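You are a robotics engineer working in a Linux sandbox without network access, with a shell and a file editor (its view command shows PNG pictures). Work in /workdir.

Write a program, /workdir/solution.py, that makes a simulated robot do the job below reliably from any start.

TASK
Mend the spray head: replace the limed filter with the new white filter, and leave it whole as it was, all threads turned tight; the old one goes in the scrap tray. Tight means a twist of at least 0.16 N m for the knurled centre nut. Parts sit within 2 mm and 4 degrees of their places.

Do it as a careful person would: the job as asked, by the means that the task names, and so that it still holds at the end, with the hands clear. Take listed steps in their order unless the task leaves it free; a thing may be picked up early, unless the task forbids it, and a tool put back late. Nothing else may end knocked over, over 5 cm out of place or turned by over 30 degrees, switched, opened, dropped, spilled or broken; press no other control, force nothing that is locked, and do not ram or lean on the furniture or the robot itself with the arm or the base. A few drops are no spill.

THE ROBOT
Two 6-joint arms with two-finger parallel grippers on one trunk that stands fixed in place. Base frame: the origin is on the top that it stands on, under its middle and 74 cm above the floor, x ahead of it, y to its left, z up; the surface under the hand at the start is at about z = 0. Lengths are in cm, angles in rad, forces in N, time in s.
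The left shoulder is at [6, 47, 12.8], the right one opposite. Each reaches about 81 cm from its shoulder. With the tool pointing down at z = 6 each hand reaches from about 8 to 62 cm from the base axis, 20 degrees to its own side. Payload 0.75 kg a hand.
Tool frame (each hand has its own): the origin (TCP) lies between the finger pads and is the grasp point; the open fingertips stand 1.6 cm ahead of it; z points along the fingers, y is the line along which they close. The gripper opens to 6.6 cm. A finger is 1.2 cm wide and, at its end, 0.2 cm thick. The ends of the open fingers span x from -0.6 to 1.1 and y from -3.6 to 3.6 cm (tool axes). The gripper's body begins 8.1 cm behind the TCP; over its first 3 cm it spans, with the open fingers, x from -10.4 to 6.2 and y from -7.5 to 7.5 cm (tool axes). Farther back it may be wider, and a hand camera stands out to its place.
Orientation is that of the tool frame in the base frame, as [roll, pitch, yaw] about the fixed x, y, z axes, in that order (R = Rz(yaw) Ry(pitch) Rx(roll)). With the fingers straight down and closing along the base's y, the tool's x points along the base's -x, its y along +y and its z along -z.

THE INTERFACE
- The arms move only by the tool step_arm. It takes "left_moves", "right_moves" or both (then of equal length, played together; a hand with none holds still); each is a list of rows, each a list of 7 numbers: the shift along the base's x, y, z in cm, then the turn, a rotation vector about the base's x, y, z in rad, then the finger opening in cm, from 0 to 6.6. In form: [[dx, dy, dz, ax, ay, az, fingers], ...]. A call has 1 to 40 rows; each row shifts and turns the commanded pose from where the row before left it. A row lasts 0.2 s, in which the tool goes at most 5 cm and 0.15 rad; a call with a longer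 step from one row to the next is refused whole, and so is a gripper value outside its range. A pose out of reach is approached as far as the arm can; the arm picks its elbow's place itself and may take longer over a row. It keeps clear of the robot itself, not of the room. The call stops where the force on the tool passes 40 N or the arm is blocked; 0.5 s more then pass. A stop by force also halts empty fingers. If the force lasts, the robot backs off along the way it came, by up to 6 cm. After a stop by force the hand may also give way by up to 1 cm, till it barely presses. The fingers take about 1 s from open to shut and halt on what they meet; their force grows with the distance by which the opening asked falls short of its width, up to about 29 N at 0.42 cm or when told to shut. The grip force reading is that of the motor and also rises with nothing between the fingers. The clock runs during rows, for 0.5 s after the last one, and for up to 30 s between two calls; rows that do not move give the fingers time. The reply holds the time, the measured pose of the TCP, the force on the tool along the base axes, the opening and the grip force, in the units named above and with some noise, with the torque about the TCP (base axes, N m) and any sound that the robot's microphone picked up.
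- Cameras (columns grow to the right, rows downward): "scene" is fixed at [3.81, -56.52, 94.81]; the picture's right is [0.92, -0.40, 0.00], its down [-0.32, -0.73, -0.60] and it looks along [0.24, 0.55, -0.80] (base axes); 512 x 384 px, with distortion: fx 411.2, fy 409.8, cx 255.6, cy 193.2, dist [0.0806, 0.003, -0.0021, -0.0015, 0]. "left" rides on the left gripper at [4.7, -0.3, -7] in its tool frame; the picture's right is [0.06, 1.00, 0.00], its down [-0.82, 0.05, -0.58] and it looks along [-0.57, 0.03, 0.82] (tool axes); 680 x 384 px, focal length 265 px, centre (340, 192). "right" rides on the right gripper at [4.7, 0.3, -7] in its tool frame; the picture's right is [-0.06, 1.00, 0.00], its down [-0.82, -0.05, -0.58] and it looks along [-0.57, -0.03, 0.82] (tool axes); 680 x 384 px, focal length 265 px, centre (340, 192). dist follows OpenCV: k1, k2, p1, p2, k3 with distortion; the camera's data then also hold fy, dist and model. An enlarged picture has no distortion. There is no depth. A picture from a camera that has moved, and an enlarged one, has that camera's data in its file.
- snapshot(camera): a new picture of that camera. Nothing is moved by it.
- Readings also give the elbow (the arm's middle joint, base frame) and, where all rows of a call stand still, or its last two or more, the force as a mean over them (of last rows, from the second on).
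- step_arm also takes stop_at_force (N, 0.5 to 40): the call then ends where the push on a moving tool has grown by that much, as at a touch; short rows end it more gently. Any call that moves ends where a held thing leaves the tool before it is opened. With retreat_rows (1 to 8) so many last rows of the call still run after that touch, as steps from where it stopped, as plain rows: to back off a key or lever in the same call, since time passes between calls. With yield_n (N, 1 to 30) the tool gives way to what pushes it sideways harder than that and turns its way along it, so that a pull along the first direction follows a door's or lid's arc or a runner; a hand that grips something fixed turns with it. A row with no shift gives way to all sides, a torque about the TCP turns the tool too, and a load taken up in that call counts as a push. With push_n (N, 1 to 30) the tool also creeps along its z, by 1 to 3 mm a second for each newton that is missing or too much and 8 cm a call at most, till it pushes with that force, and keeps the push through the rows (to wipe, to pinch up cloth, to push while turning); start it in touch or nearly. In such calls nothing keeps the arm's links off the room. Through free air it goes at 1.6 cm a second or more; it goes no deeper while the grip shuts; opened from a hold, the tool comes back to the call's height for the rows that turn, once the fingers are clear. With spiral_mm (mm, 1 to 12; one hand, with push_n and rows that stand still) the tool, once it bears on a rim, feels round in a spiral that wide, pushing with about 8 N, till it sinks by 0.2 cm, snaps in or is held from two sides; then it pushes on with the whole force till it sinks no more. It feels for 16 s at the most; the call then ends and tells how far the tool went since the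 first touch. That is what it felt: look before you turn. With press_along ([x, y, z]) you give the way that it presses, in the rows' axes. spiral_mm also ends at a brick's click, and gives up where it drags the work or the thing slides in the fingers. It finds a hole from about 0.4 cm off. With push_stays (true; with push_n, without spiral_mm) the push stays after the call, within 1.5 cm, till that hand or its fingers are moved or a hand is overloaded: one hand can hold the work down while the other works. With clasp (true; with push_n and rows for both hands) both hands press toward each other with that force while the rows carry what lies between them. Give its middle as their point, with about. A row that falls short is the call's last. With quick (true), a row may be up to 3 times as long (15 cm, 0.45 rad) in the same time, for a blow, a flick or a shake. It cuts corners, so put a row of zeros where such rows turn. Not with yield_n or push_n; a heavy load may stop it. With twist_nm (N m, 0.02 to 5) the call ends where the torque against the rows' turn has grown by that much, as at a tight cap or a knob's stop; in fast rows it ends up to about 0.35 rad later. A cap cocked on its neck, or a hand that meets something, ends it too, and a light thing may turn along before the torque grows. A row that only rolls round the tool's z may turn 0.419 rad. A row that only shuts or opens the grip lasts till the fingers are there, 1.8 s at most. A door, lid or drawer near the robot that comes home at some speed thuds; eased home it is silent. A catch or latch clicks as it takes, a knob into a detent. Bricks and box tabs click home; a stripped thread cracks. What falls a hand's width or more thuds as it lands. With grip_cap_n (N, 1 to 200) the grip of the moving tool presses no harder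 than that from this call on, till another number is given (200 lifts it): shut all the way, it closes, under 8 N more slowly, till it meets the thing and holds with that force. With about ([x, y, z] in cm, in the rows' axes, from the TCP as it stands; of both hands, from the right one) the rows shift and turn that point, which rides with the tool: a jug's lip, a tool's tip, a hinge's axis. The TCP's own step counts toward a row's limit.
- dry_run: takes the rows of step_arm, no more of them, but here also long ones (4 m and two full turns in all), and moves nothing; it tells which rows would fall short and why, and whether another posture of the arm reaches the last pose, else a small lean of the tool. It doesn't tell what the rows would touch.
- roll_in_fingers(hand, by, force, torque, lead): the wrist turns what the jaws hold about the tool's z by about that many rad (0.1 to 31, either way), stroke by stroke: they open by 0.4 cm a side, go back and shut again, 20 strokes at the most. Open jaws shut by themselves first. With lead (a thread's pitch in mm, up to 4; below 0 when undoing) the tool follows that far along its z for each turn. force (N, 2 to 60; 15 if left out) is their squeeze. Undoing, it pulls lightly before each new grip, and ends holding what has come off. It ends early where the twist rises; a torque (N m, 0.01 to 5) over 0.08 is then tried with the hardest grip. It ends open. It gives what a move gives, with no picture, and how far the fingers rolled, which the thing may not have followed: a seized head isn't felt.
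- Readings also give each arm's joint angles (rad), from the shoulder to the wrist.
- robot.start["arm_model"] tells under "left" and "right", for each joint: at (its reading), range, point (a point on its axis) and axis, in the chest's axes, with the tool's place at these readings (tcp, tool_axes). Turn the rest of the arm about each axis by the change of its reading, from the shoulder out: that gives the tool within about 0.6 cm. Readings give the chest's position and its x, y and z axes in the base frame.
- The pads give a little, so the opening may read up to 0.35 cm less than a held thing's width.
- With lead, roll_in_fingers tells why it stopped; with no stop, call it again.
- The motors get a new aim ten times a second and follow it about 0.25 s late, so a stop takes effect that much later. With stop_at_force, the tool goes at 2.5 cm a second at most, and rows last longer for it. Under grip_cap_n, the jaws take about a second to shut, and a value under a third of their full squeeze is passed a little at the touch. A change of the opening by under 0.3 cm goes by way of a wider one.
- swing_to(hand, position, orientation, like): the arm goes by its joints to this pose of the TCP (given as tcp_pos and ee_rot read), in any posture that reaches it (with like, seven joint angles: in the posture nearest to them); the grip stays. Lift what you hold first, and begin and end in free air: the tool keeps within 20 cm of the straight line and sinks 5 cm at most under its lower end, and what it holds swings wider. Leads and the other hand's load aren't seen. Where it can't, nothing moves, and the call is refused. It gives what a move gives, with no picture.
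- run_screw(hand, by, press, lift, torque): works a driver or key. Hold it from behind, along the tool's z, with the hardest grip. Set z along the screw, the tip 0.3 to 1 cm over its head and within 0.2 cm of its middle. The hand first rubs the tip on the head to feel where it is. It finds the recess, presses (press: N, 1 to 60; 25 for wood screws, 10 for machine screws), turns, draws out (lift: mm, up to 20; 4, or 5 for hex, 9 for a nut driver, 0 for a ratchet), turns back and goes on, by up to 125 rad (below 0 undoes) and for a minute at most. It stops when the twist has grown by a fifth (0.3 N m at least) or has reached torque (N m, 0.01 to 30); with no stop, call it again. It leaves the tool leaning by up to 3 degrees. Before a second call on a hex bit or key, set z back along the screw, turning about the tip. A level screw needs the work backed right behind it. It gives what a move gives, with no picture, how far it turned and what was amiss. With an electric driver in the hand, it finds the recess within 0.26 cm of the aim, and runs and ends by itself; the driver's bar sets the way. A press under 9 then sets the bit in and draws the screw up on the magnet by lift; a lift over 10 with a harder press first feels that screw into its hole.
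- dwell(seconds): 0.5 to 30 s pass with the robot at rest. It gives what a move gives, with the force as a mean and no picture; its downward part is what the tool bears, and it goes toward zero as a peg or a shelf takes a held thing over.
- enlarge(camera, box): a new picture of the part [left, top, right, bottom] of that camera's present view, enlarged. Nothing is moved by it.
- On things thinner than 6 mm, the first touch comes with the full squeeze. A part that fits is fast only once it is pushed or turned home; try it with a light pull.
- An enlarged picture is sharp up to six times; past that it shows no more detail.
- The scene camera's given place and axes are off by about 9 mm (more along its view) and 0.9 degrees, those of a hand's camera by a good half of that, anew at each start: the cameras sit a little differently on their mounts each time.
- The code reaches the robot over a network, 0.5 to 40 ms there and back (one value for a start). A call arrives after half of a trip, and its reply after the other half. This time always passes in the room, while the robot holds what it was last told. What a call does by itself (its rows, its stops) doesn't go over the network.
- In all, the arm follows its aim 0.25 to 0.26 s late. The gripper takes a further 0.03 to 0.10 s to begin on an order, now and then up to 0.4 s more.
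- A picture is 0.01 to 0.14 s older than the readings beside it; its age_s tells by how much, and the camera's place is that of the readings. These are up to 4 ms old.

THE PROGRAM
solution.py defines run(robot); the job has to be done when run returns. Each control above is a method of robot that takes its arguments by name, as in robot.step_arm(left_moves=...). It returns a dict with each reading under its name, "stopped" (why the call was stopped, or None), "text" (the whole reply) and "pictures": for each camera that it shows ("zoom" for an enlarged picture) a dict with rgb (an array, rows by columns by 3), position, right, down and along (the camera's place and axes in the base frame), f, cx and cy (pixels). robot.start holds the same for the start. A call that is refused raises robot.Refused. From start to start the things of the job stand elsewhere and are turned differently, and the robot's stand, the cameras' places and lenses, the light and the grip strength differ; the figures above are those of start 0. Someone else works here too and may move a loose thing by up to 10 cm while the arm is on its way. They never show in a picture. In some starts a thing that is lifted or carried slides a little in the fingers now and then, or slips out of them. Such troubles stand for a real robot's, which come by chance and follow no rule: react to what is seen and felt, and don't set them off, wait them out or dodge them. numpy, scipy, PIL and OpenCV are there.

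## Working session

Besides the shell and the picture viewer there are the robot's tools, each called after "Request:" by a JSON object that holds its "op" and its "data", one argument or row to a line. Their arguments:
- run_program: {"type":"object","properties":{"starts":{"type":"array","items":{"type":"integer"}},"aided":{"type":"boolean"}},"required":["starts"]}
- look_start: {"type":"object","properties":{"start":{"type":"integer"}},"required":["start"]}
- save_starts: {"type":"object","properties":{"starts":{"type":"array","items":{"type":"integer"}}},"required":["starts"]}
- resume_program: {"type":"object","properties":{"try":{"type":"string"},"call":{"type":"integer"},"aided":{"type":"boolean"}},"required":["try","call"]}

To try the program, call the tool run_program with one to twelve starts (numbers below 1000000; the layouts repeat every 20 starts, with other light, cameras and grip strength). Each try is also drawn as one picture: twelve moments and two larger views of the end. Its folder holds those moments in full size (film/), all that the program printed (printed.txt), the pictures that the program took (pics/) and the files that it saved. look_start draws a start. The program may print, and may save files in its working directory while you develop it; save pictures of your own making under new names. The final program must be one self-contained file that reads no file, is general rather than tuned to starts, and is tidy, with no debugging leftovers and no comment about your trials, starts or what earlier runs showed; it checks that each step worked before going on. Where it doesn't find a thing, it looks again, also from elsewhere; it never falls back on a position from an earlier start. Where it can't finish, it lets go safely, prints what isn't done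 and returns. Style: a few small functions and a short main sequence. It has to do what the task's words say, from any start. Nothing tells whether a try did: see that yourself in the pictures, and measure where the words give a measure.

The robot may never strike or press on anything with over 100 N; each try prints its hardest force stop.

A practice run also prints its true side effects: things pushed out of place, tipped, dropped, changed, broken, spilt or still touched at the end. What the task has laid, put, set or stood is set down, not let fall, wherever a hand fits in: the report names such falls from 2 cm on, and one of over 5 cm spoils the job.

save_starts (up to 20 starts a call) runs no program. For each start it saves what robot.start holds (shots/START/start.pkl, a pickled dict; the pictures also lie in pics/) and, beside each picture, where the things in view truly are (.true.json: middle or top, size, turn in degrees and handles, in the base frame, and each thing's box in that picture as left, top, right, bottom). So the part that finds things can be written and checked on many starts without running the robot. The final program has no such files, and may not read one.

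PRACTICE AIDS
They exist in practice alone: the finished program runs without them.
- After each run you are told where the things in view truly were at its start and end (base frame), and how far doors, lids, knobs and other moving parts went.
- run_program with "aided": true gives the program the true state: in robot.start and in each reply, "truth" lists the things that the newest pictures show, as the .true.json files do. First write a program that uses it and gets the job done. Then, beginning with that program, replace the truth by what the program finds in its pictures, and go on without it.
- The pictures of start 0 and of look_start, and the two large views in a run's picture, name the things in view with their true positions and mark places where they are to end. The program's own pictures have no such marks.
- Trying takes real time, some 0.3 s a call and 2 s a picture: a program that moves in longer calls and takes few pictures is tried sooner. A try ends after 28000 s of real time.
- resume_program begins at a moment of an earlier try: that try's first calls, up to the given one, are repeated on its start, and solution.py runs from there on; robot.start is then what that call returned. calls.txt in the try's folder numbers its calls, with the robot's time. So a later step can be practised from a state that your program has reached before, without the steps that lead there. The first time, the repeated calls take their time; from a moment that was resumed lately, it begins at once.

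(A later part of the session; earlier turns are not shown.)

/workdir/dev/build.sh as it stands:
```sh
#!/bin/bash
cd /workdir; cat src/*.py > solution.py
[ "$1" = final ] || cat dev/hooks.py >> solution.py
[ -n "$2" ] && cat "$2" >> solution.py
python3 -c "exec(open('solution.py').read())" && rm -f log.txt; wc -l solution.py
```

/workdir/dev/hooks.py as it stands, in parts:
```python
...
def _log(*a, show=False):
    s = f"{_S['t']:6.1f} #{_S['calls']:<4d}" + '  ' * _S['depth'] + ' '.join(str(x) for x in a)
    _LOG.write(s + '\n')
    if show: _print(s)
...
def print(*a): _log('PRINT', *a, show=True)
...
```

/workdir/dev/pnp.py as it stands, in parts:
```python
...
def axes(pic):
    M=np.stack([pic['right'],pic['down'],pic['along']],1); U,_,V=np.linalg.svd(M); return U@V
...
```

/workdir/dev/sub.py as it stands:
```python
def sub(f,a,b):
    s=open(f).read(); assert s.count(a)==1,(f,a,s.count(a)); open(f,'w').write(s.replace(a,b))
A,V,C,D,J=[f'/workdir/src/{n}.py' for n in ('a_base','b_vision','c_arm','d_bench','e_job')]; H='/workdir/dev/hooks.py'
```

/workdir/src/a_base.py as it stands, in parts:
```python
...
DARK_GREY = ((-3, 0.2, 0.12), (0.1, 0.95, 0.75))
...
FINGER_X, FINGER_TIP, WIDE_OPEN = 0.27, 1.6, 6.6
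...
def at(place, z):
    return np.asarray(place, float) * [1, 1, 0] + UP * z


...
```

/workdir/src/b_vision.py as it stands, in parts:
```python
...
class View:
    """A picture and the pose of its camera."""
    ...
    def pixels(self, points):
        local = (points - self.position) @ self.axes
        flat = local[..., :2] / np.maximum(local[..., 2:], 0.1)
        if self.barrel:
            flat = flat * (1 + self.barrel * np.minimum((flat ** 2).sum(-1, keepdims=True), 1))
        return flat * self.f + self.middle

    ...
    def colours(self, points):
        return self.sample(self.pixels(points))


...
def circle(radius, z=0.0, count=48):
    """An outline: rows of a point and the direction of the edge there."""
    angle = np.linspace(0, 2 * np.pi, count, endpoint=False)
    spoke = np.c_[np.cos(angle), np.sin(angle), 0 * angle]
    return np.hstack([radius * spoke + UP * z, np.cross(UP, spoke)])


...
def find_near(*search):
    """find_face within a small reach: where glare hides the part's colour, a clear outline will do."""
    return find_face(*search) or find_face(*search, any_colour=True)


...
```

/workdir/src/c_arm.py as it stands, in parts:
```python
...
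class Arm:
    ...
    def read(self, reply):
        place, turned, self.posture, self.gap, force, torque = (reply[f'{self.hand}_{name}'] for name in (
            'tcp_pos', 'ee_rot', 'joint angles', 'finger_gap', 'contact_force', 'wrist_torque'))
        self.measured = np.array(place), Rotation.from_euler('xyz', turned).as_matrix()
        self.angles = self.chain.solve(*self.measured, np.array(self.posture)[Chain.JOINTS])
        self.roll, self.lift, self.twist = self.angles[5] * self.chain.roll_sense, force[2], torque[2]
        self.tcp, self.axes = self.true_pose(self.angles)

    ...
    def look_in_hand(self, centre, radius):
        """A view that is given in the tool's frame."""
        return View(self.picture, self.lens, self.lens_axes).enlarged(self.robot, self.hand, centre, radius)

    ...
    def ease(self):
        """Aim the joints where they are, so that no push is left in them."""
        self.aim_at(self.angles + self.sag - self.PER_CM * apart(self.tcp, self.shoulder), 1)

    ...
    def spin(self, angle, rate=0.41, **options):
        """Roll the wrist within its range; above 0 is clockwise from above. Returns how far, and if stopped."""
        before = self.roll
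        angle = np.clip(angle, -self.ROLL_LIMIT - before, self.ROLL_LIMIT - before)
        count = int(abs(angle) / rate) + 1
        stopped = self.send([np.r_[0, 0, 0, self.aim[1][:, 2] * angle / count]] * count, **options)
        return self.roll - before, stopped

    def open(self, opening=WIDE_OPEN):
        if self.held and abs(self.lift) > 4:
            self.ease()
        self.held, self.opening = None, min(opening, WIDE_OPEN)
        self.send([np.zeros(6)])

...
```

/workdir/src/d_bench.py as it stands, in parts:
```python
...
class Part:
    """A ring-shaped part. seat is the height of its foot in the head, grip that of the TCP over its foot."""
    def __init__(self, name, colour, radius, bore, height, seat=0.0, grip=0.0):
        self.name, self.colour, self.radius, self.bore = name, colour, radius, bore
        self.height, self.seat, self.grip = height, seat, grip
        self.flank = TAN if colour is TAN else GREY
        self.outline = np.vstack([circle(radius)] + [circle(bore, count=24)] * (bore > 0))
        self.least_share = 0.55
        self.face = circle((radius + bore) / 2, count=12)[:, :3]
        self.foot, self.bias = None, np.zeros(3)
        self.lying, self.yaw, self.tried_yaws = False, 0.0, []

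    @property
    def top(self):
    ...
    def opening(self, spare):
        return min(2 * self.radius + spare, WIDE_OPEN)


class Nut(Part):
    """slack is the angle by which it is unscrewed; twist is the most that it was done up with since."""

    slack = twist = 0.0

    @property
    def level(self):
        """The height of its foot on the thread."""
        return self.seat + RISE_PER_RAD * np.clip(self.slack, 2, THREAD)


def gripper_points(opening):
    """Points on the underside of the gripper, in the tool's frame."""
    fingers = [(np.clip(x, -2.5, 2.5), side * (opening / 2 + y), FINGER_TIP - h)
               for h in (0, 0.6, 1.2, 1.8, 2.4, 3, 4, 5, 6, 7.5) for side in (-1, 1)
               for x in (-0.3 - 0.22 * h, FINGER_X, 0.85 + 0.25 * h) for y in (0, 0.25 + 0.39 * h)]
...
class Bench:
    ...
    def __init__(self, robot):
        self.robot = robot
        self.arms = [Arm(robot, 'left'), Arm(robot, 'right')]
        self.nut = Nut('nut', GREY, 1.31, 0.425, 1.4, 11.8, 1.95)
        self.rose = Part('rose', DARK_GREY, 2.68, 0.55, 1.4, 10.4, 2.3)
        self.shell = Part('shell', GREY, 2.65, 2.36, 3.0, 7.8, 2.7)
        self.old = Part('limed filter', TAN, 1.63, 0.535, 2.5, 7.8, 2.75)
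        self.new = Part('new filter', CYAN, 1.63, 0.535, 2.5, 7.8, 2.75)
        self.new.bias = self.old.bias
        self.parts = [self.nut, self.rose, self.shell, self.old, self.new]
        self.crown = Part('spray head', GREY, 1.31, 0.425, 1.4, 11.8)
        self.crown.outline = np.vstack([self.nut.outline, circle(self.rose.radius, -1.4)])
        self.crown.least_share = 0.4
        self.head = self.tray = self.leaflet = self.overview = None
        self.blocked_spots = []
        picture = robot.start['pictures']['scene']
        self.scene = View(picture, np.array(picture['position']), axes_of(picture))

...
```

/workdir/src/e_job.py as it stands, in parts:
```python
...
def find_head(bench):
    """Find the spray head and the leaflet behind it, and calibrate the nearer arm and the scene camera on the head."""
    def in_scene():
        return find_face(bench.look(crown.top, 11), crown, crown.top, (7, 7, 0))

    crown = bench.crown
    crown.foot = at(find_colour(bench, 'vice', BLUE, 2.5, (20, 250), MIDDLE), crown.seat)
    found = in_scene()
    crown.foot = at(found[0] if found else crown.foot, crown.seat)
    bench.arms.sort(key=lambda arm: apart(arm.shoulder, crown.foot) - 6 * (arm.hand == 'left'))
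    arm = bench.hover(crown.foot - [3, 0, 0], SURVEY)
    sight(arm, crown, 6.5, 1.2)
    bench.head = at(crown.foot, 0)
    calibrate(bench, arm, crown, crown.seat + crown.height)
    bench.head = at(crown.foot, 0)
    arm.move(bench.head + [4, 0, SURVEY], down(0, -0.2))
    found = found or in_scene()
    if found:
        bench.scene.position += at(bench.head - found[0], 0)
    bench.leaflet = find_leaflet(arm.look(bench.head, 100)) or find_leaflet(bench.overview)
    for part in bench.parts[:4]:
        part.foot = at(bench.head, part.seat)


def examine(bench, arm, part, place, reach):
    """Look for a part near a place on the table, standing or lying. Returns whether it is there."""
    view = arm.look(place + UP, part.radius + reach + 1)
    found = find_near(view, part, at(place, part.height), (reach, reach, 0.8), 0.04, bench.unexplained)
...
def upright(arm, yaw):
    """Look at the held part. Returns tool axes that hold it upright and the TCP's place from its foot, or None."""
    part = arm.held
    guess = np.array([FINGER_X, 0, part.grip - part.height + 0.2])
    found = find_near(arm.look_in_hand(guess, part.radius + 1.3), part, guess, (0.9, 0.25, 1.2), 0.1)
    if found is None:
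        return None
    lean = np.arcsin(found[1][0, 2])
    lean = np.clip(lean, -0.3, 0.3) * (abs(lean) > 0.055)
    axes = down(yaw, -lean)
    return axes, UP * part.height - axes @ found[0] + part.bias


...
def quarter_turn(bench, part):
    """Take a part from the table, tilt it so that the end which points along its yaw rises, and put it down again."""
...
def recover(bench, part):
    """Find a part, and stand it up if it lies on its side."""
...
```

Request:
{"op": "run_program", "data": {
  "starts": [244,245,246,247,248,249,250,251,252,253,254,255]
}}

```text
start 244: the program ran to its end; ended at 464 s after 413 calls; force stops 0; side effects: none; picture: runs/043_start244/film.png
truly, at the start (base frame, cm): white filter middle [9.2, 7.6, 1.3], turned 3.0 degrees; chrome shell middle [30.8, 14.0, 9.3], turned -90.0 degrees; spray rose middle [30.8, 14.0, 11.1], turned -90.0 degrees; knurled centre nut middle [30.8, 14.0, 12.5], turned -90.0 degrees; scrap tray top [31.4, 0.7, 0.4], turned -78.0 degrees; leaflet middle [55.1, 17.3, 13.3], turned -87.0 degrees; scrap tray middle [31.4, 0.7, 1.5], turned -78.0 degrees
truly, at the end (base frame, cm): chrome shell middle [30.9, 14.0, 9.3], turned -91.0 degrees; spray rose middle [30.8, 14.0, 11.1], turned -116.0 degrees; knurled centre nut middle [30.8, 14.0, 12.5], turned -1.0 degrees; limed filter middle [31.3, 0.3, 1.7], turned -90.0 degrees; scrap tray top [31.4, 0.7, 0.4], turned -78.0 degrees; leaflet middle [55.1, 17.3, 13.3], turned -87.0 degrees
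Trouble: the fingers met something on their way to the rose.
The spray head is mended; the wrist read a twist of 0.29 N m on the nut.

start 245: the program ran to its end; ended at 583 s after 469 calls; force stops 0; side effects: none; picture: runs/043_start245/film.png
truly, at the start (base frame, cm): white filter middle [23.0, -16.5, 1.3], turned 166.0 degrees; chrome shell middle [20.8, 4.0, 9.3], turned -90.0 degrees; spray rose middle [20.8, 4.0, 11.1], turned -90.0 degrees; knurled centre nut middle [20.8, 4.0, 12.5], turned -90.0 degrees; scrap tray top [18.1, -28.8, 0.4], turned -88.0 degrees; leaflet middle [44.1, -8.4, 13.3], turned -98.0 degrees; scrap tray middle [18.1, -28.8, 1.5], turned -88.0 degrees
truly, at the end (base frame, cm): chrome shell middle [20.7, 4.1, 9.3], turned -91.0 degrees; spray rose middle [20.8, 4.1, 11.1], turned -92.0 degrees; knurled centre nut middle [20.8, 4.0, 12.5], turned -6.0 degrees; limed filter middle [18.1, -29.1, 1.7], turned -90.0 degrees; scrap tray top [18.2, -28.8, 0.4], turned -88.0 degrees; scrap tray middle [18.2, -28.8, 1.5], turned -88.0 degrees; descaler carton middle [51.8, 61.0, 3.0], turned -85.0 degrees
The spray head is mended; the wrist read a twist of 0.30 N m on the nut.

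start 246: the program ran to its end; ended at 495 s after 409 calls; force stops 0; side effects: none; picture: runs/043_start246/film.png
truly, at the start (base frame, cm): white filter middle [16.3, 8.1, 1.3], turned 126.0 degrees; chrome shell middle [25.8, 19.0, 9.3], turned -90.0 degrees; spray rose middle [25.8, 19.0, 11.1], turned -90.0 degrees; knurled centre nut middle [25.8, 19.0, 12.5], turned -90.0 degrees; scrap tray top [18.4, -8.0, 0.4], turned -75.0 degrees; leaflet middle [51.3, 27.7, 13.3], turned -84.0 degrees
truly, at the end (base frame, cm): chrome shell middle [25.8, 18.9, 9.3], turned -91.0 degrees; spray rose middle [25.8, 19.0, 11.1], turned -92.0 degrees; knurled centre nut middle [25.8, 19.0, 12.5], turned -7.0 degrees; limed filter middle [17.9, -8.2, 1.7], turned -112.0 degrees; scrap tray top [18.4, -7.9, 0.4], turned -75.0 degrees; leaflet middle [51.3, 27.7, 13.3], turned -84.0 degrees
The spray head is mended; the wrist read a twist of 0.31 N m on the nut.

start 247: the program ran to its end; ended at 556 s after 463 calls; force stops 0; side effects: none; picture: runs/043_start247/film.png
truly, at the start (base frame, cm): white filter middle [3.3, -12.5, 1.3], turned -73.0 degrees; chrome shell middle [15.8, 14.0, 9.3], turned -90.0 degrees; spray rose middle [15.8, 14.0, 11.1], turned -90.0 degrees; knurled centre nut middle [15.8, 14.0, 12.5], turned -90.0 degrees; scrap tray top [19.5, -17.0, 0.4], turned -86.0 degrees; leaflet middle [38.7, 15.3, 13.3], turned -107.0 degrees; scrap tray middle [19.5, -17.0, 1.5], turned -86.0 degrees
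truly, at the end (base frame, cm): chrome shell middle [15.9, 13.9, 9.3], turned -90.0 degrees; spray rose middle [15.8, 13.9, 11.1], turned -91.0 degrees; knurled centre nut middle [15.8, 14.0, 12.5], turned -19.0 degrees; limed filter middle [19.9, -16.8, 1.7], turned -91.0 degrees; scrap tray top [19.5, -16.9, 0.4], turned -86.0 degrees; leaflet middle [38.7, 15.3, 13.3], turned -107.0 degrees; descaler carton middle [46.8, 71.0, 3.0], turned -85.0 degrees; scrap tray middle [19.5, -16.9, 1.5], turned -86.0 degrees
The spray head is mended; the wrist read a twist of 0.30 N m on the nut.

start 248: the program ran to its end; ended at 595 s after 461 calls; force stops 0; side effects: none; picture: runs/043_start248/film.png
truly, at the start (base frame, cm): white filter middle [33.8, 17.1, 1.3], turned -125.0 degrees; chrome shell middle [30.8, 4.0, 9.3], turned -90.0 degrees; spray rose middle [30.8, 4.0, 11.1], turned -90.0 degrees; knurled centre nut middle [30.8, 4.0, 12.5], turned -90.0 degrees; scrap tray top [26.9, -19.3, 0.4], turned -112.0 degrees; scrap tray middle [26.9, -19.3, 1.5], turned -112.0 degrees; leaflet middle [53.7, 3.1, 13.3], turned -95.0 degrees
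truly, at the end (base frame, cm): white filter middle [30.8, 4.0, 9.1], turned -125.0 degrees; chrome shell middle [30.8, 4.0, 9.3], turned -106.0 degrees; spray rose middle [30.8, 3.9, 11.1], turned -91.0 degrees; knurled centre nut middle [30.8, 4.0, 12.5], turned -26.0 degrees; limed filter middle [26.4, -19.1, 1.7], turned -62.0 degrees; scrap tray top [26.9, -19.3, 0.4], turned -112.0 degrees; scrap tray middle [26.9, -19.3, 1.5], turned -112.0 degrees; descaler carton middle [61.8, 61.0, 3.0], turned -85.0 degrees
The spray head is mended; the wrist read a twist of 0.32 N m on the nut.

start 249: the program ran to its end; ended at 507 s after 423 calls; force stops 0; side effects: none; picture: runs/043_start249/film.png
truly, at the start (base frame, cm): white filter middle [17.6, 1.1, 1.3], turned 15.0 degrees; chrome shell middle [20.8, 9.0, 9.3], turned -90.0 degrees; spray rose middle [20.8, 9.0, 11.1], turned -90.0 degrees; knurled centre nut middle [20.8, 9.0, 12.5], turned -90.0 degrees; scrap tray top [18.1, -9.9, 0.4], turned 163.0 degrees; leaflet middle [47.9, 5.2, 13.3], turned -94.0 degrees; scrap tray middle [18.1, -9.9, 1.5], turned 163.0 degrees
truly, at the end (base frame, cm): chrome shell middle [20.8, 9.1, 9.3], turned -91.0 degrees; spray rose middle [20.8, 9.1, 11.1], turned -91.0 degrees; knurled centre nut middle [20.8, 9.0, 12.5], turned -12.0 degrees; limed filter middle [17.9, -9.6, 1.7], turned -90.0 degrees; scrap tray top [18.1, -9.8, 0.4], turned 163.0 degrees; descaler carton middle [51.8, 66.0, 3.0], turned -85.0 degrees
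The spray head is mended; the wrist read a twist of 0.32 N m on the nut.

start 250: the program ran to its end; ended at 485 s after 406 calls; force stops 0; side effects: none; picture: runs/043_start250/film.png
truly, at the start (base frame, cm): white filter middle [32.9, 21.6, 1.3], turned -18.0 degrees; chrome shell middle [20.8, 14.0, 9.3], turned -90.0 degrees; spray rose middle [20.8, 14.0, 11.1], turned -90.0 degrees; knurled centre nut middle [20.8, 14.0, 12.5], turned -90.0 degrees; scrap tray top [20.9, -7.1, 0.4], turned -82.0 degrees; leaflet middle [50.0, 21.9, 13.3], turned -90.0 degrees
truly, at the end (base frame, cm): white filter middle [20.8, 14.0, 9.1], turned -17.0 degrees; chrome shell middle [20.7, 14.0, 9.3], turned -90.0 degrees; spray rose middle [20.8, 13.9, 11.1], turned -92.0 degrees; knurled centre nut middle [20.8, 14.0, 12.5], turned -14.0 degrees; limed filter middle [20.1, -8.2, 1.7], turned -90.0 degrees; scrap tray top [20.9, -7.1, 0.4], turned -82.0 degrees; leaflet middle [50.0, 21.9, 13.3], turned -90.0 degrees; descaler carton middle [51.8, 71.0, 3.0], turned -85.0 degrees
The spray head is mended; the wrist read a twist of 0.32 N m on the nut.

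start 251: the program ran to its end; ended at 553 s after 452 calls; force stops 0; side effects: none; picture: runs/043_start251/film.png
truly, at the start (base frame, cm): white filter middle [13.2, 17.2, 1.3], turned 15.0 degrees; chrome shell middle [20.8, 9.0, 9.3], turned -90.0 degrees; spray rose middle [20.8, 9.0, 11.1], turned -90.0 degrees; knurled centre nut middle [20.8, 9.0, 12.5], turned -90.0 degrees; scrap tray top [23.4, -20.5, 0.4], turned -51.0 degrees; leaflet middle [40.9, 20.9, 13.3], turned -86.0 degrees; scrap tray middle [23.4, -20.5, 1.5], turned -51.0 degrees
truly, at the end (base frame, cm): chrome shell middle [20.7, 8.9, 9.3], turned -90.0 degrees; spray rose middle [20.8, 9.0, 11.1], turned -91.0 degrees; knurled centre nut middle [20.8, 9.0, 12.5], turned -13.0 degrees; limed filter middle [23.3, -20.4, 1.7], turned -89.0 degrees; scrap tray top [23.4, -20.5, 0.4], turned -51.0 degrees; leaflet middle [40.9, 20.9, 13.3], turned -86.0 degrees; scrap tray middle [23.4, -20.5, 1.5], turned -51.0 degrees; descaler carton middle [51.8, 66.0, 3.0], turned -85.0 degrees
Trouble: the new filter is not where it was.
The spray head is mended; the wrist read a twist of 0.32 N m on the nut.

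start 252: the program ran to its end; ended at 520 s after 440 calls; force stops 0; side effects: none; picture: runs/043_start252/film.png
truly, at the start (base frame, cm): white filter middle [24.2, -5.1, 1.3], turned -24.0 degrees; chrome shell middle [20.8, 9.0, 9.3], turned -90.0 degrees; spray rose middle [20.8, 9.0, 11.1], turned -90.0 degrees; knurled centre nut middle [20.8, 9.0, 12.5], turned -90.0 degrees; scrap tray top [12.9, -13.7, 0.4], turned -111.0 degrees; leaflet middle [48.5, 12.0, 13.3], turned -80.0 degrees; scrap tray middle [12.9, -13.7, 1.5], turned -111.0 degrees
truly, at the end (base frame, cm): chrome shell middle [20.8, 8.9, 9.3], turned -91.0 degrees; spray rose middle [20.8, 8.9, 11.1], turned -92.0 degrees; knurled centre nut middle [20.8, 9.0, 12.5], turned 6.0 degrees; limed filter middle [12.1, -13.5, 1.7], turned -90.0 degrees; scrap tray top [12.9, -13.7, 0.4], turned -111.0 degrees; descaler carton middle [51.8, 66.0, 3.0], turned -85.0 degrees; leaflet middle [48.5, 12.0, 13.3], turned -80.0 degrees; scrap tray middle [12.9, -13.7, 1.5], turned -111.0 degrees
The spray head is mended; the wrist read a twist of 0.33 N m on the nut.

start 253: the program ran to its end; ended at 625 s after 500 calls; force stops 0; side effects: none; picture: runs/043_start253/film.png
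truly, at the start (base frame, cm): white filter middle [25.3, -7.4, 1.3], turned 170.0 degrees; chrome shell middle [30.8, 9.0, 9.3], turned -90.0 degrees; spray rose middle [30.8, 9.0, 11.1], turned -90.0 degrees; knurled centre nut middle [30.8, 9.0, 12.5], turned -90.0 degrees; scrap tray top [39.2, -11.4, 0.4], turned -16.0 degrees; scrap tray middle [39.2, -11.4, 1.5], turned -16.0 degrees; leaflet middle [60.3, 7.4, 13.3], turned -88.0 degrees
truly, at the end (base frame, cm): white filter middle [30.8, 9.1, 9.1], turned 167.0 degrees; chrome shell middle [30.9, 9.0, 9.3], turned -91.0 degrees; spray rose middle [30.8, 9.0, 11.1], turned -91.0 degrees; knurled centre nut middle [30.8, 9.0, 12.5], turned -3.0 degrees; limed filter middle [38.7, -11.4, 1.7], turned -90.0 degrees; scrap tray top [39.2, -11.4, 0.4], turned -16.0 degrees
Trouble: the limed filter is not where it was.
The spray head is mended; the wrist read a twist of 0.32 N m on the nut.

start 254: the program ran to its end; ended at 496 s after 419 calls; force stops 0; side effects: none; picture: runs/043_start254/film.png
truly, at the start (base frame, cm): white filter middle [15.4, 9.0, 1.3], turned 172.0 degrees; chrome shell middle [20.8, 19.0, 9.3], turned -90.0 degrees; spray rose middle [20.8, 19.0, 11.1], turned -90.0 degrees; knurled centre nut middle [20.8, 19.0, 12.5], turned -90.0 degrees; scrap tray top [21.1, -12.6, 0.4], turned 96.0 degrees; leaflet middle [47.9, 12.2, 13.3], turned -91.0 degrees; descaler carton middle [51.8, 76.0, 3.0], turned -85.0 degrees
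truly, at the end (base frame, cm): chrome shell middle [20.9, 18.9, 9.3], turned -91.0 degrees; spray rose middle [20.8, 19.0, 11.1], turned -90.0 degrees; knurled centre nut middle [20.8, 19.0, 12.5], turned 8.0 degrees; limed filter middle [21.0, -12.9, 1.7], turned -90.0 degrees; scrap tray top [21.1, -12.6, 0.4], turned 96.0 degrees; scrap tray middle [21.1, -12.6, 1.5], turned 96.0 degrees; leaflet middle [47.9, 12.2, 13.3], turned -91.0 degrees; descaler carton middle [51.8, 76.0, 3.0], turned -85.0 degrees
The spray head is mended; the wrist read a twist of 0.30 N m on the nut.

start 255: the program ran to its end; ended at 501 s after 407 calls; force stops 0; side effects: none; picture: runs/043_start255/film.png
truly, at the start (base frame, cm): white filter middle [17.5, 0.0, 1.3], turned 115.0 degrees; chrome shell middle [15.8, 14.0, 9.3], turned -90.0 degrees; spray rose middle [15.8, 14.0, 11.1], turned -90.0 degrees; knurled centre nut middle [15.8, 14.0, 12.5], turned -90.0 degrees; scrap tray top [15.3, -11.5, 0.4], turned -85.0 degrees; leaflet middle [41.1, 23.6, 13.3], turned -94.0 degrees
truly, at the end (base frame, cm): chrome shell middle [15.8, 13.9, 9.3], turned -91.0 degrees; spray rose middle [15.8, 13.9, 11.1], turned -92.0 degrees; knurled centre nut middle [15.8, 14.0, 12.5], turned -13.0 degrees; limed filter middle [14.5, -11.8, 1.7], turned -39.0 degrees; scrap tray top [15.3, -11.5, 0.4], turned -85.0 degrees; leaflet middle [41.1, 23.6, 13.3], turned -94.0 degrees; descaler carton middle [46.8, 71.0, 3.0], turned -85.0 degrees
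The spray head is mended; the wrist read a twist of 0.31 N m on the nut.
```

View /workdir/runs/043_start244/film.png

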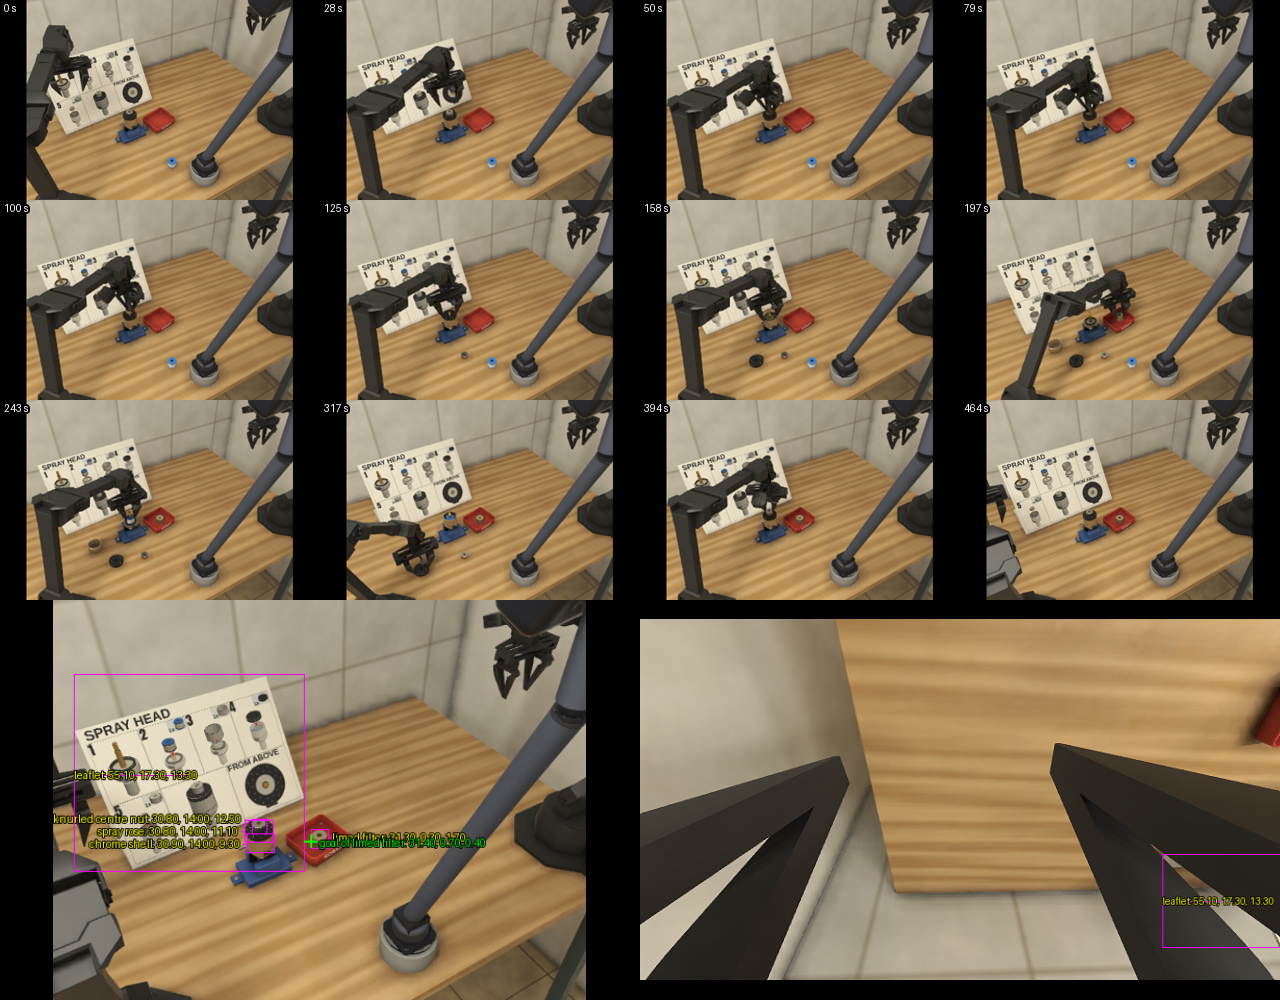

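```bash
cd /workdir && ls runs/043_start244/pics | wc -l; ls runs/043_start244/pics | grep png | tr '\n' ' '; echo; sed -n 1,3p runs/043_start244/calls.txt; cat dev/m2.py
```

```text
118
000_left.png 000_right.png 000_scene.png 004_zoom.png 006_zoom.png 007_zoom.png 008_zoom.png 009_zoom.png 012_zoom.png 014_zoom.png 017_zoom.png 019_zoom.png 022_zoom.png 024_zoom.png 037_zoom.png 088_zoom.png 103_zoom.png 110_zoom.png 115_zoom.png 131_zoom.png 147_zoom.png 152_zoom.png 168_zoom.png 180_zoom.png 185_zoom.png 187_zoom.png 201_zoom.png 202_zoom.png 206_zoom.png 209_zoom.png 211_zoom.png 224_zoom.png 243_zoom.png 248_zoom.png 253_zoom.png 256_zoom.png 258_zoom.png 273_zoom.png 290_zoom.png 295_zoom.png 300_zoom.png 303_zoom.png 305_zoom.png 317_zoom.png 319_zoom.png 321_zoom.png 324_zoom.png 326_zoom.png 338_zoom.png 352_zoom.png 356_zoom.png 361_zoom.png 364_zoom.png 366_zoom.png 379_zoom.png 390_zoom.png 448_zoom.png 450_zoom.png 451_zoom.png 
1 0.8 s swing_to
2 1.5 s swing_to
3 3.2 s step_arm
import sys,glob,numpy as np
from PIL import Image
fs=sys.argv[2:]; cols=int(sys.argv[1]); ims=[Image.open(f).convert('RGB') for f in fs]
ims=[i.crop((i.width//2-215,0,i.width//2+215,i.height)) for i in ims]
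w=max(i.width for i in ims);h=max(i.height for i in ims)
W=Image.new('RGB',(w*cols,h*((len(ims)+cols-1)//cols)))
for k,i in enumerate(ims): W.paste(i,(k%cols*w,k//cols*h))
W.save('/workdir/pics/m.png')
```

```bash
cd /workdir && python3 dev/m2.py 4 $(for n in 103 300 303 305 317 319 321 324 326 338 352 356; do echo runs/043_start244/pics/${n}_zoom.png; done) && python3 -c "
from PIL import Image
i=Image.open('pics/m.png'); i.resize((i.width*3//4,i.height*3//4),Image.LANCZOS).save('pics/m.png')"
```

```text
(no output)
```

View /workdir/pics/m.png

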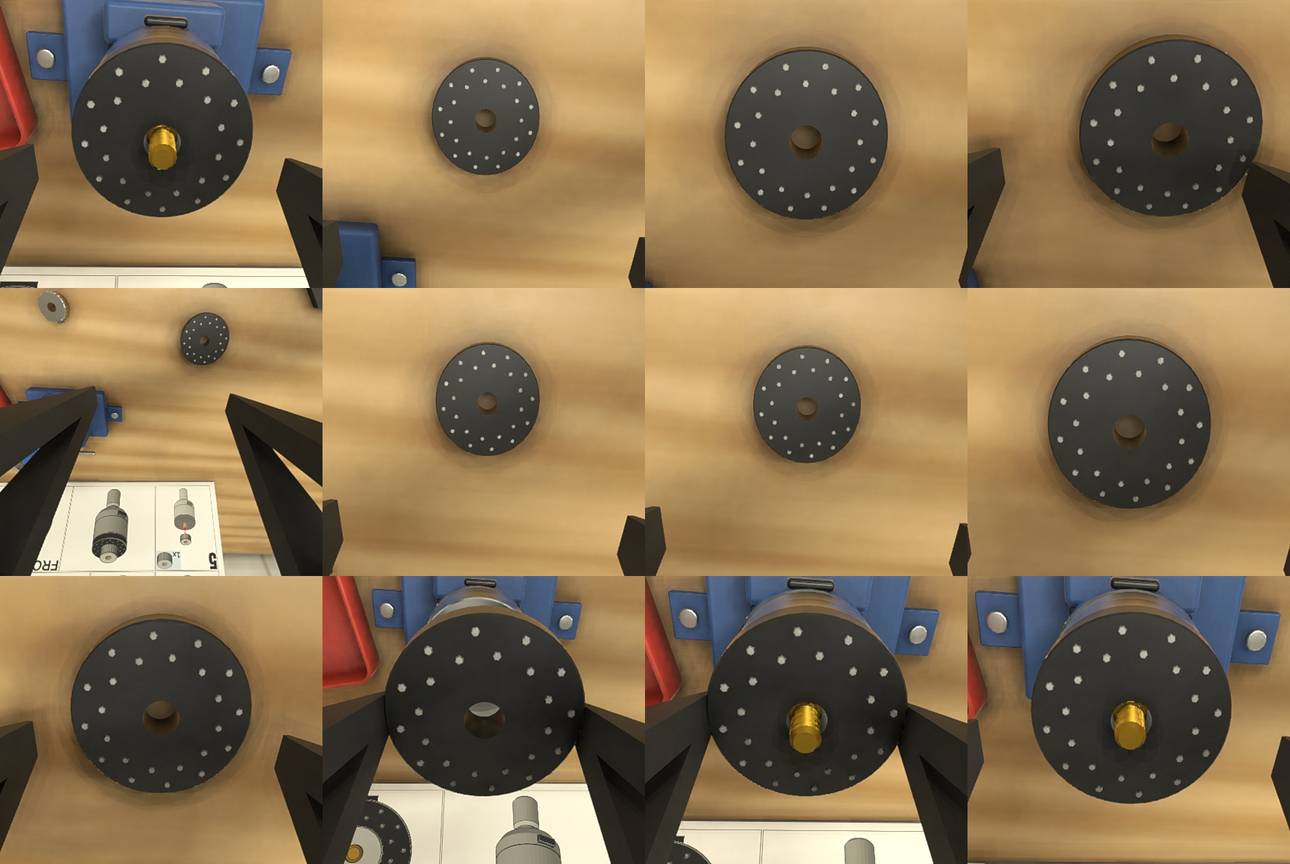

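```bash
cd /workdir && cat > dev/t_pat.py <<'E'
import sys,glob,pickle,re
exec(open('src/a_base.py').read()); exec(open('src/b_vision.py').read())
def load(f):
    d=pickle.load(open(f,'rb'))
    v=View(dict(rgb=cv2.imdecode(d['rgb'],1),f=d['f'],cx=d['middle'][0]+.5,cy=d['middle'][1]+.5),d['position'],d['axes'])
    return v,d
def pattern(view, centre, axes):
    rings = np.array([circle(radius, count=360)[:, :3] for radius in np.linspace(1.5, 2.4, 10)])
    bright = np.nan_to_num(view.colours(centre + rings @ axes.T)[..., 0])
    spots = np.maximum(bright - np.maximum(np.roll(bright, 7, 1), np.roll(bright, -7, 1)), 0)
    return spots / (np.linalg.norm(spots) + 1e-9)
def turned(p, before):
    m=np.array([np.sum(p*np.roll(before,s,1)) for s in range(-90,90)])
    k=m.argmax(); far=np.abs((np.arange(180)-k+90)%180-90)>8
    return k-90, m[k], m[far].max()
for d in sorted(sum([glob.glob(a) for a in sys.argv[1:]],[])):
    ref=None; out=[]
    for f in sorted(glob.glob(d+'/v*_rose.pkl')):
        v,D=load(f)
        if D['found'] is None: continue
        c,ax=D['found']
        if abs(D['guess'][0]-FINGER_X)<1e-6: ax=ax@np.diag([-1.,1,-1]); tag='h'
        else: tag=''
        p=pattern(v,c,ax)
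        if ref is None: ref=p; continue
        s,m,m2=turned(p,ref); out.append(f'{tag}{s}({m:.2f}/{m2:.2f})')
    print(d[5:], ' '.join(out[-6:]))
E
python3 dev/t_pat.py 'runs/041_*' 'runs/042_*'
```

```text
041_start232 30(0.92/0.91) 0(0.92/0.91) 0(0.95/0.94) h0(0.96/0.93) h0(0.97/0.92) 0(0.99/0.94)
041_start233 30(0.90/0.89) 30(0.90/0.88) 0(0.96/0.94) h0(0.95/0.90) h0(0.95/0.90) 0(0.99/0.94)
041_start234 30(0.92/0.91) 0(0.94/0.92) 0(0.98/0.94) h0(0.97/0.93) h0(0.96/0.94) 0(0.99/0.96)
041_start235 63(0.92/0.86) 63(0.91/0.85) 63(0.94/0.89) h-1(0.96/0.94) h0(0.96/0.92) 0(0.98/0.96)
041_start236 30(0.91/0.89) 0(0.91/0.89) 0(0.96/0.93) h-1(0.96/0.93) h-1(0.95/0.90) -1(0.98/0.93)
041_start237 60(0.88/0.88) 0(0.89/0.89) -1(0.94/0.93) h0(0.97/0.93) h0(0.97/0.93) -1(0.98/0.96)
041_start238 37(0.90/0.90) 7(0.92/0.91) 7(0.97/0.94) h7(0.97/0.93) h7(0.96/0.92) 7(0.99/0.94)
041_start239 13(0.89/0.89) -17(0.91/0.90) -17(0.96/0.94) h0(0.96/0.91) h0(0.95/0.89) -1(0.97/0.92)
041_start240 0(0.90/0.89) 0(0.91/0.90) 0(0.96/0.92) h1(0.96/0.91) h-7(0.98/0.94) -7(0.98/0.96)
041_start241 30(0.92/0.91) 0(0.93/0.92) 0(0.98/0.94) h6(0.96/0.94) h6(0.97/0.93) 6(0.97/0.94)
041_start242 30(0.91/0.90) 0(0.90/0.89) 0(0.97/0.94) h0(0.97/0.95) h0(0.96/0.94) 0(0.99/0.94)
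041_start243 30(0.93/0.91) 0(0.93/0.92) 0(0.97/0.94) h0(0.97/0.91) h0(0.94/0.90) 0(0.99/0.94)
042_start233 30(0.91/0.90) 0(0.90/0.90) 0(0.97/0.93) h0(0.97/0.91) h0(0.97/0.92) 0(0.98/0.92)
042_start237 30(0.91/0.91) 30(0.92/0.91) 0(0.97/0.96) h0(0.97/0.92) h0(0.96/0.90) 0(0.97/0.95)
042_start240 0(0.90/0.89) 0(0.92/0.91) 0(0.98/0.93) h0(0.98/0.91) h0(0.97/0.90) -1(0.97/0.93)
042_start241 30(0.91/0.91) 0(0.92/0.91) 0(0.97/0.94) h0(0.98/0.93) h0(0.97/0.92) 0(0.98/0.93)
```

```bash
cd /workdir && cat > dev/t_pat2.py <<'E'
import sys; sys.argv=sys.argv[:1]
exec(open('dev/t_pat.py').read())
rows=[]
for f in [sorted(glob.glob('runs/041_start232/v*_rose.pkl'))[0], sorted(glob.glob('runs/041_start232/v*_rose.pkl'))[-1],sorted(glob.glob('runs/041_start240/v*_rose.pkl'))[0]]:
    v,D=load(f); c,ax=D['found']
    rings=np.array([circle(r,count=1080)[:,:3] for r in np.linspace(1.0,2.7,120)])
    px=v.pixels(c+rings@ax.T).astype(np.float32)
    rows.append(cv2.remap(v.rgb,px,None,cv2.INTER_LINEAR))
from PIL import Image
Image.fromarray(np.vstack(rows)).save('pics/m.png')
E
python3 dev/t_pat2.py
```

```text
(no output)
```

View /workdir/pics/m.png

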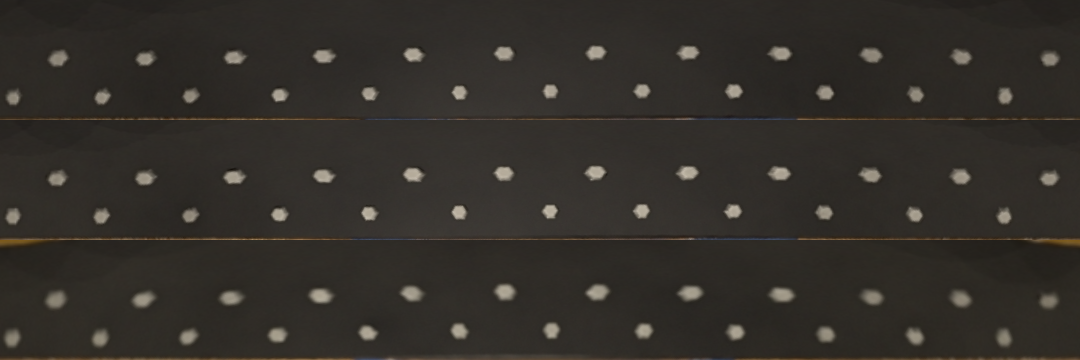

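```bash
cd /workdir && python3 - <<'E'
exec(open('dev/sub.py').read())
sub(D,"""        self.lying, self.yaw, self.tried_yaws = False, 0.0, []
""","""        self.lying, self.yaw, self.tried_yaws = False, 0.0, []
        self.turned = 0.0
""")
sub(D,"""        return min(2 * self.radius + spare, WIDE_OPEN)

""","""        return min(2 * self.radius + spare, WIDE_OPEN)

    def note_turn(self, view, middle):
        \"\"\"A plain ring does not show how it is turned.\"\"\"


class Rose(Part):
    first_phase = 0.0

    def note_turn(self, view, middle):
        \"\"\"Tell from its ring of twelve nozzles how far it is turned in the fingers, against when it was first held.\"\"\"
        spokes = circle(1, count=360)[:, :3]
        bright = view.colours(middle + np.multiply.outer((2.25, 2.33, 2.41), spokes))[..., 0]
        phase = np.nansum(bright * (spokes @ [1, 1j, 0]) ** 12)
        self.first_phase = self.first_phase or phase
        self.turned = np.angle(phase * np.conj(self.first_phase)) / 12

""")
sub(D,"self.rose = Part('rose'","self.rose = Rose('rose'")
sub(J,"""    found = find_near(arm.look_in_hand(guess, part.radius + 1.3), part, guess, (0.9, 0.25, 1.2), 0.1)
    if found is None:
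        return None
""","""    view = arm.look_in_hand(guess, part.radius + 1.3)
    found = find_near(view, part, guess, (0.9, 0.25, 1.2), 0.1)
    if found is None:
        return None
    part.note_turn(view, found[0])
""")
sub(J,"""    part.foot = at(bench.head, part.seat)
    arm.open(part.opening(1.2))
""","""    part.foot = at(bench.head, part.seat)
    if abs(part.turned) > 0.025:
        arm.ease()
        arm.spin(-part.turned, rate=0.08)
    arm.open(part.opening(1.2))
""")
E
cat src/*.py | awk 'length>120'; cat > dev/t_pat3.py <<'E'
import sys; pats=sys.argv[1:]; sys.argv=sys.argv[:1]
exec(open('dev/t_pat.py').read()); exec(open('src/c_arm.py').read()); exec(open('src/d_bench.py').read())
for d in sorted(sum([glob.glob(a) for a in pats],[])):
    r=Rose('rose', DARK_GREY, 2.68, 0.55, 1.4, 10.4, 2.3); out=[]
    for f in sorted(glob.glob(d+'/v*_rose.pkl')):
        v,D=load(f)
        if D['found'] is None or abs(D['guess'][0]-FINGER_X)>1e-6: continue
        r.note_turn(v,D['found'][0]); q=Rose('rose', DARK_GREY, 2.68, 0.55, 1.4); q.note_turn(v,D['found'][0])
        out.append(f'{np.degrees(r.turned):.1f}({abs(q.first_phase):.0f})')
    print(d[5:],*out)
E
python3 dev/t_pat3.py 'runs/041_*' 'runs/039_*'; cat dev/x_drop.py | head -40
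```

```text
039_start219 0.0(106) -0.2(101) -7.2(116) -7.2(103)
039_start220 0.0(100) -0.1(109) -0.4(107) -0.4(99)
039_start222 0.0(106) 0.0(115) -0.0(108) -0.0(102)
039_start223 0.0(112) 0.1(121) -0.2(121) -0.2(111)
039_start224 0.0(112) 0.1(111) -0.2(122) -0.2(114)
039_start225 0.0(107) -0.0(115) 0.1(110) 0.1(108) 0.2(106)
039_start226 0.0(102) 0.0(111) 0.0(113) 0.0(105)
039_start227 0.0(112) -0.0(111) 0.3(118) 0.3(114)
039_start228 0.0(99) -0.1(90) 0.2(105) 0.1(95)
039_start229 0.0(107) 0.1(116) 0.0(112) 0.1(102)
039_start230 0.0(122) -0.1(100) -0.6(123) -0.6(120)
039_start231 0.0(110) 0.3(116) -0.1(122) -0.1(112)
041_start232 0.0(108) 0.1(112) 0.3(117) 0.4(106)
041_start233 0.0(97) 0.1(96) 0.5(98) 0.5(94)
041_start234 0.0(121) 0.1(124) -0.1(128) -0.2(121)
041_start235 0.0(116) -0.1(81) 0.0(127) 0.2(117)
041_start236 0.0(104) -0.1(108) 0.5(114) 0.7(104)
041_start237 0.0(102) -0.2(102) 0.3(112) 0.4(105)
041_start238 0.0(120) 0.0(125) -6.4(135) -6.4(126)
041_start239 0.0(99) 0.0(109) 0.4(104) 0.4(100)
041_start240 0.0(119) 0.1(121) -0.5(127) 7.8(122)
041_start241 0.0(105) 0.1(105) -6.1(116) -6.1(110)
041_start242 0.0(114) 0.0(123) -0.3(115) -0.2(109)
041_start243 0.0(120) 0.1(122) -0.1(122) 0.0(112)

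_rng = np.random.default_rng()
_dropped = []
_WHO = list(_rng.choice(['nut', 'nut', 'nut', 'new filter', 'new filter', 'limed filter', 'shell', 'rose'], 3))
_pick = pick
def pick(bench, arm, part):
    _pick(bench, arm, part)
    if part.name in _WHO and _dropped.count(part.name) < _WHO.count(part.name) and _rng.random() < 0.7:
        _dropped.append(part.name)
        for _ in range(200):
            place = bench.head + np.r_[_rng.uniform(-18, 18, 2), 0]
            if 25 < apart(place, arm.shoulder) < 50 and place[0] > 10 and bench.room(at(place, 4), part) > 3 and bench.before_leaflet(place) > 10: break
        yaw = arm.heading(place) + 1.0
        arm.travel(place, yaw)
        tilt = _rng.uniform(0.2, 1.0) * (0.4 if part is bench.rose else 1)
        arm.move(at(place, CARRY - 2), down(yaw, -tilt))
        arm.open()
        arm.move(at(place, CARRY), down(yaw))
        part.foot = at(place, 0)
        raise Stuck(f'INJECTED drop of the {part.name} at {place} tilt {tilt:.1f}')
```

```bash
cd /workdir && cat > dev/x_rose.py <<'E'

_set_aside = set_aside
_done = []
def set_aside(bench, part):
    _set_aside(bench, part)
    if part is bench.rose and not _done:
        _done.append(1)
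        if bench.head[0] > 28:
            _log('INJECT flip', show=True)
            quarter_turn(bench, part)
            recover(bench, part)
        else:
            part.yaw += 0.2 if bench.head[1] > 12 else -0.4
            _log('INJECT yaw', part.yaw, show=True)
E
dev/build.sh dev dev/x_rose.py
```

```text
1397 solution.py
```

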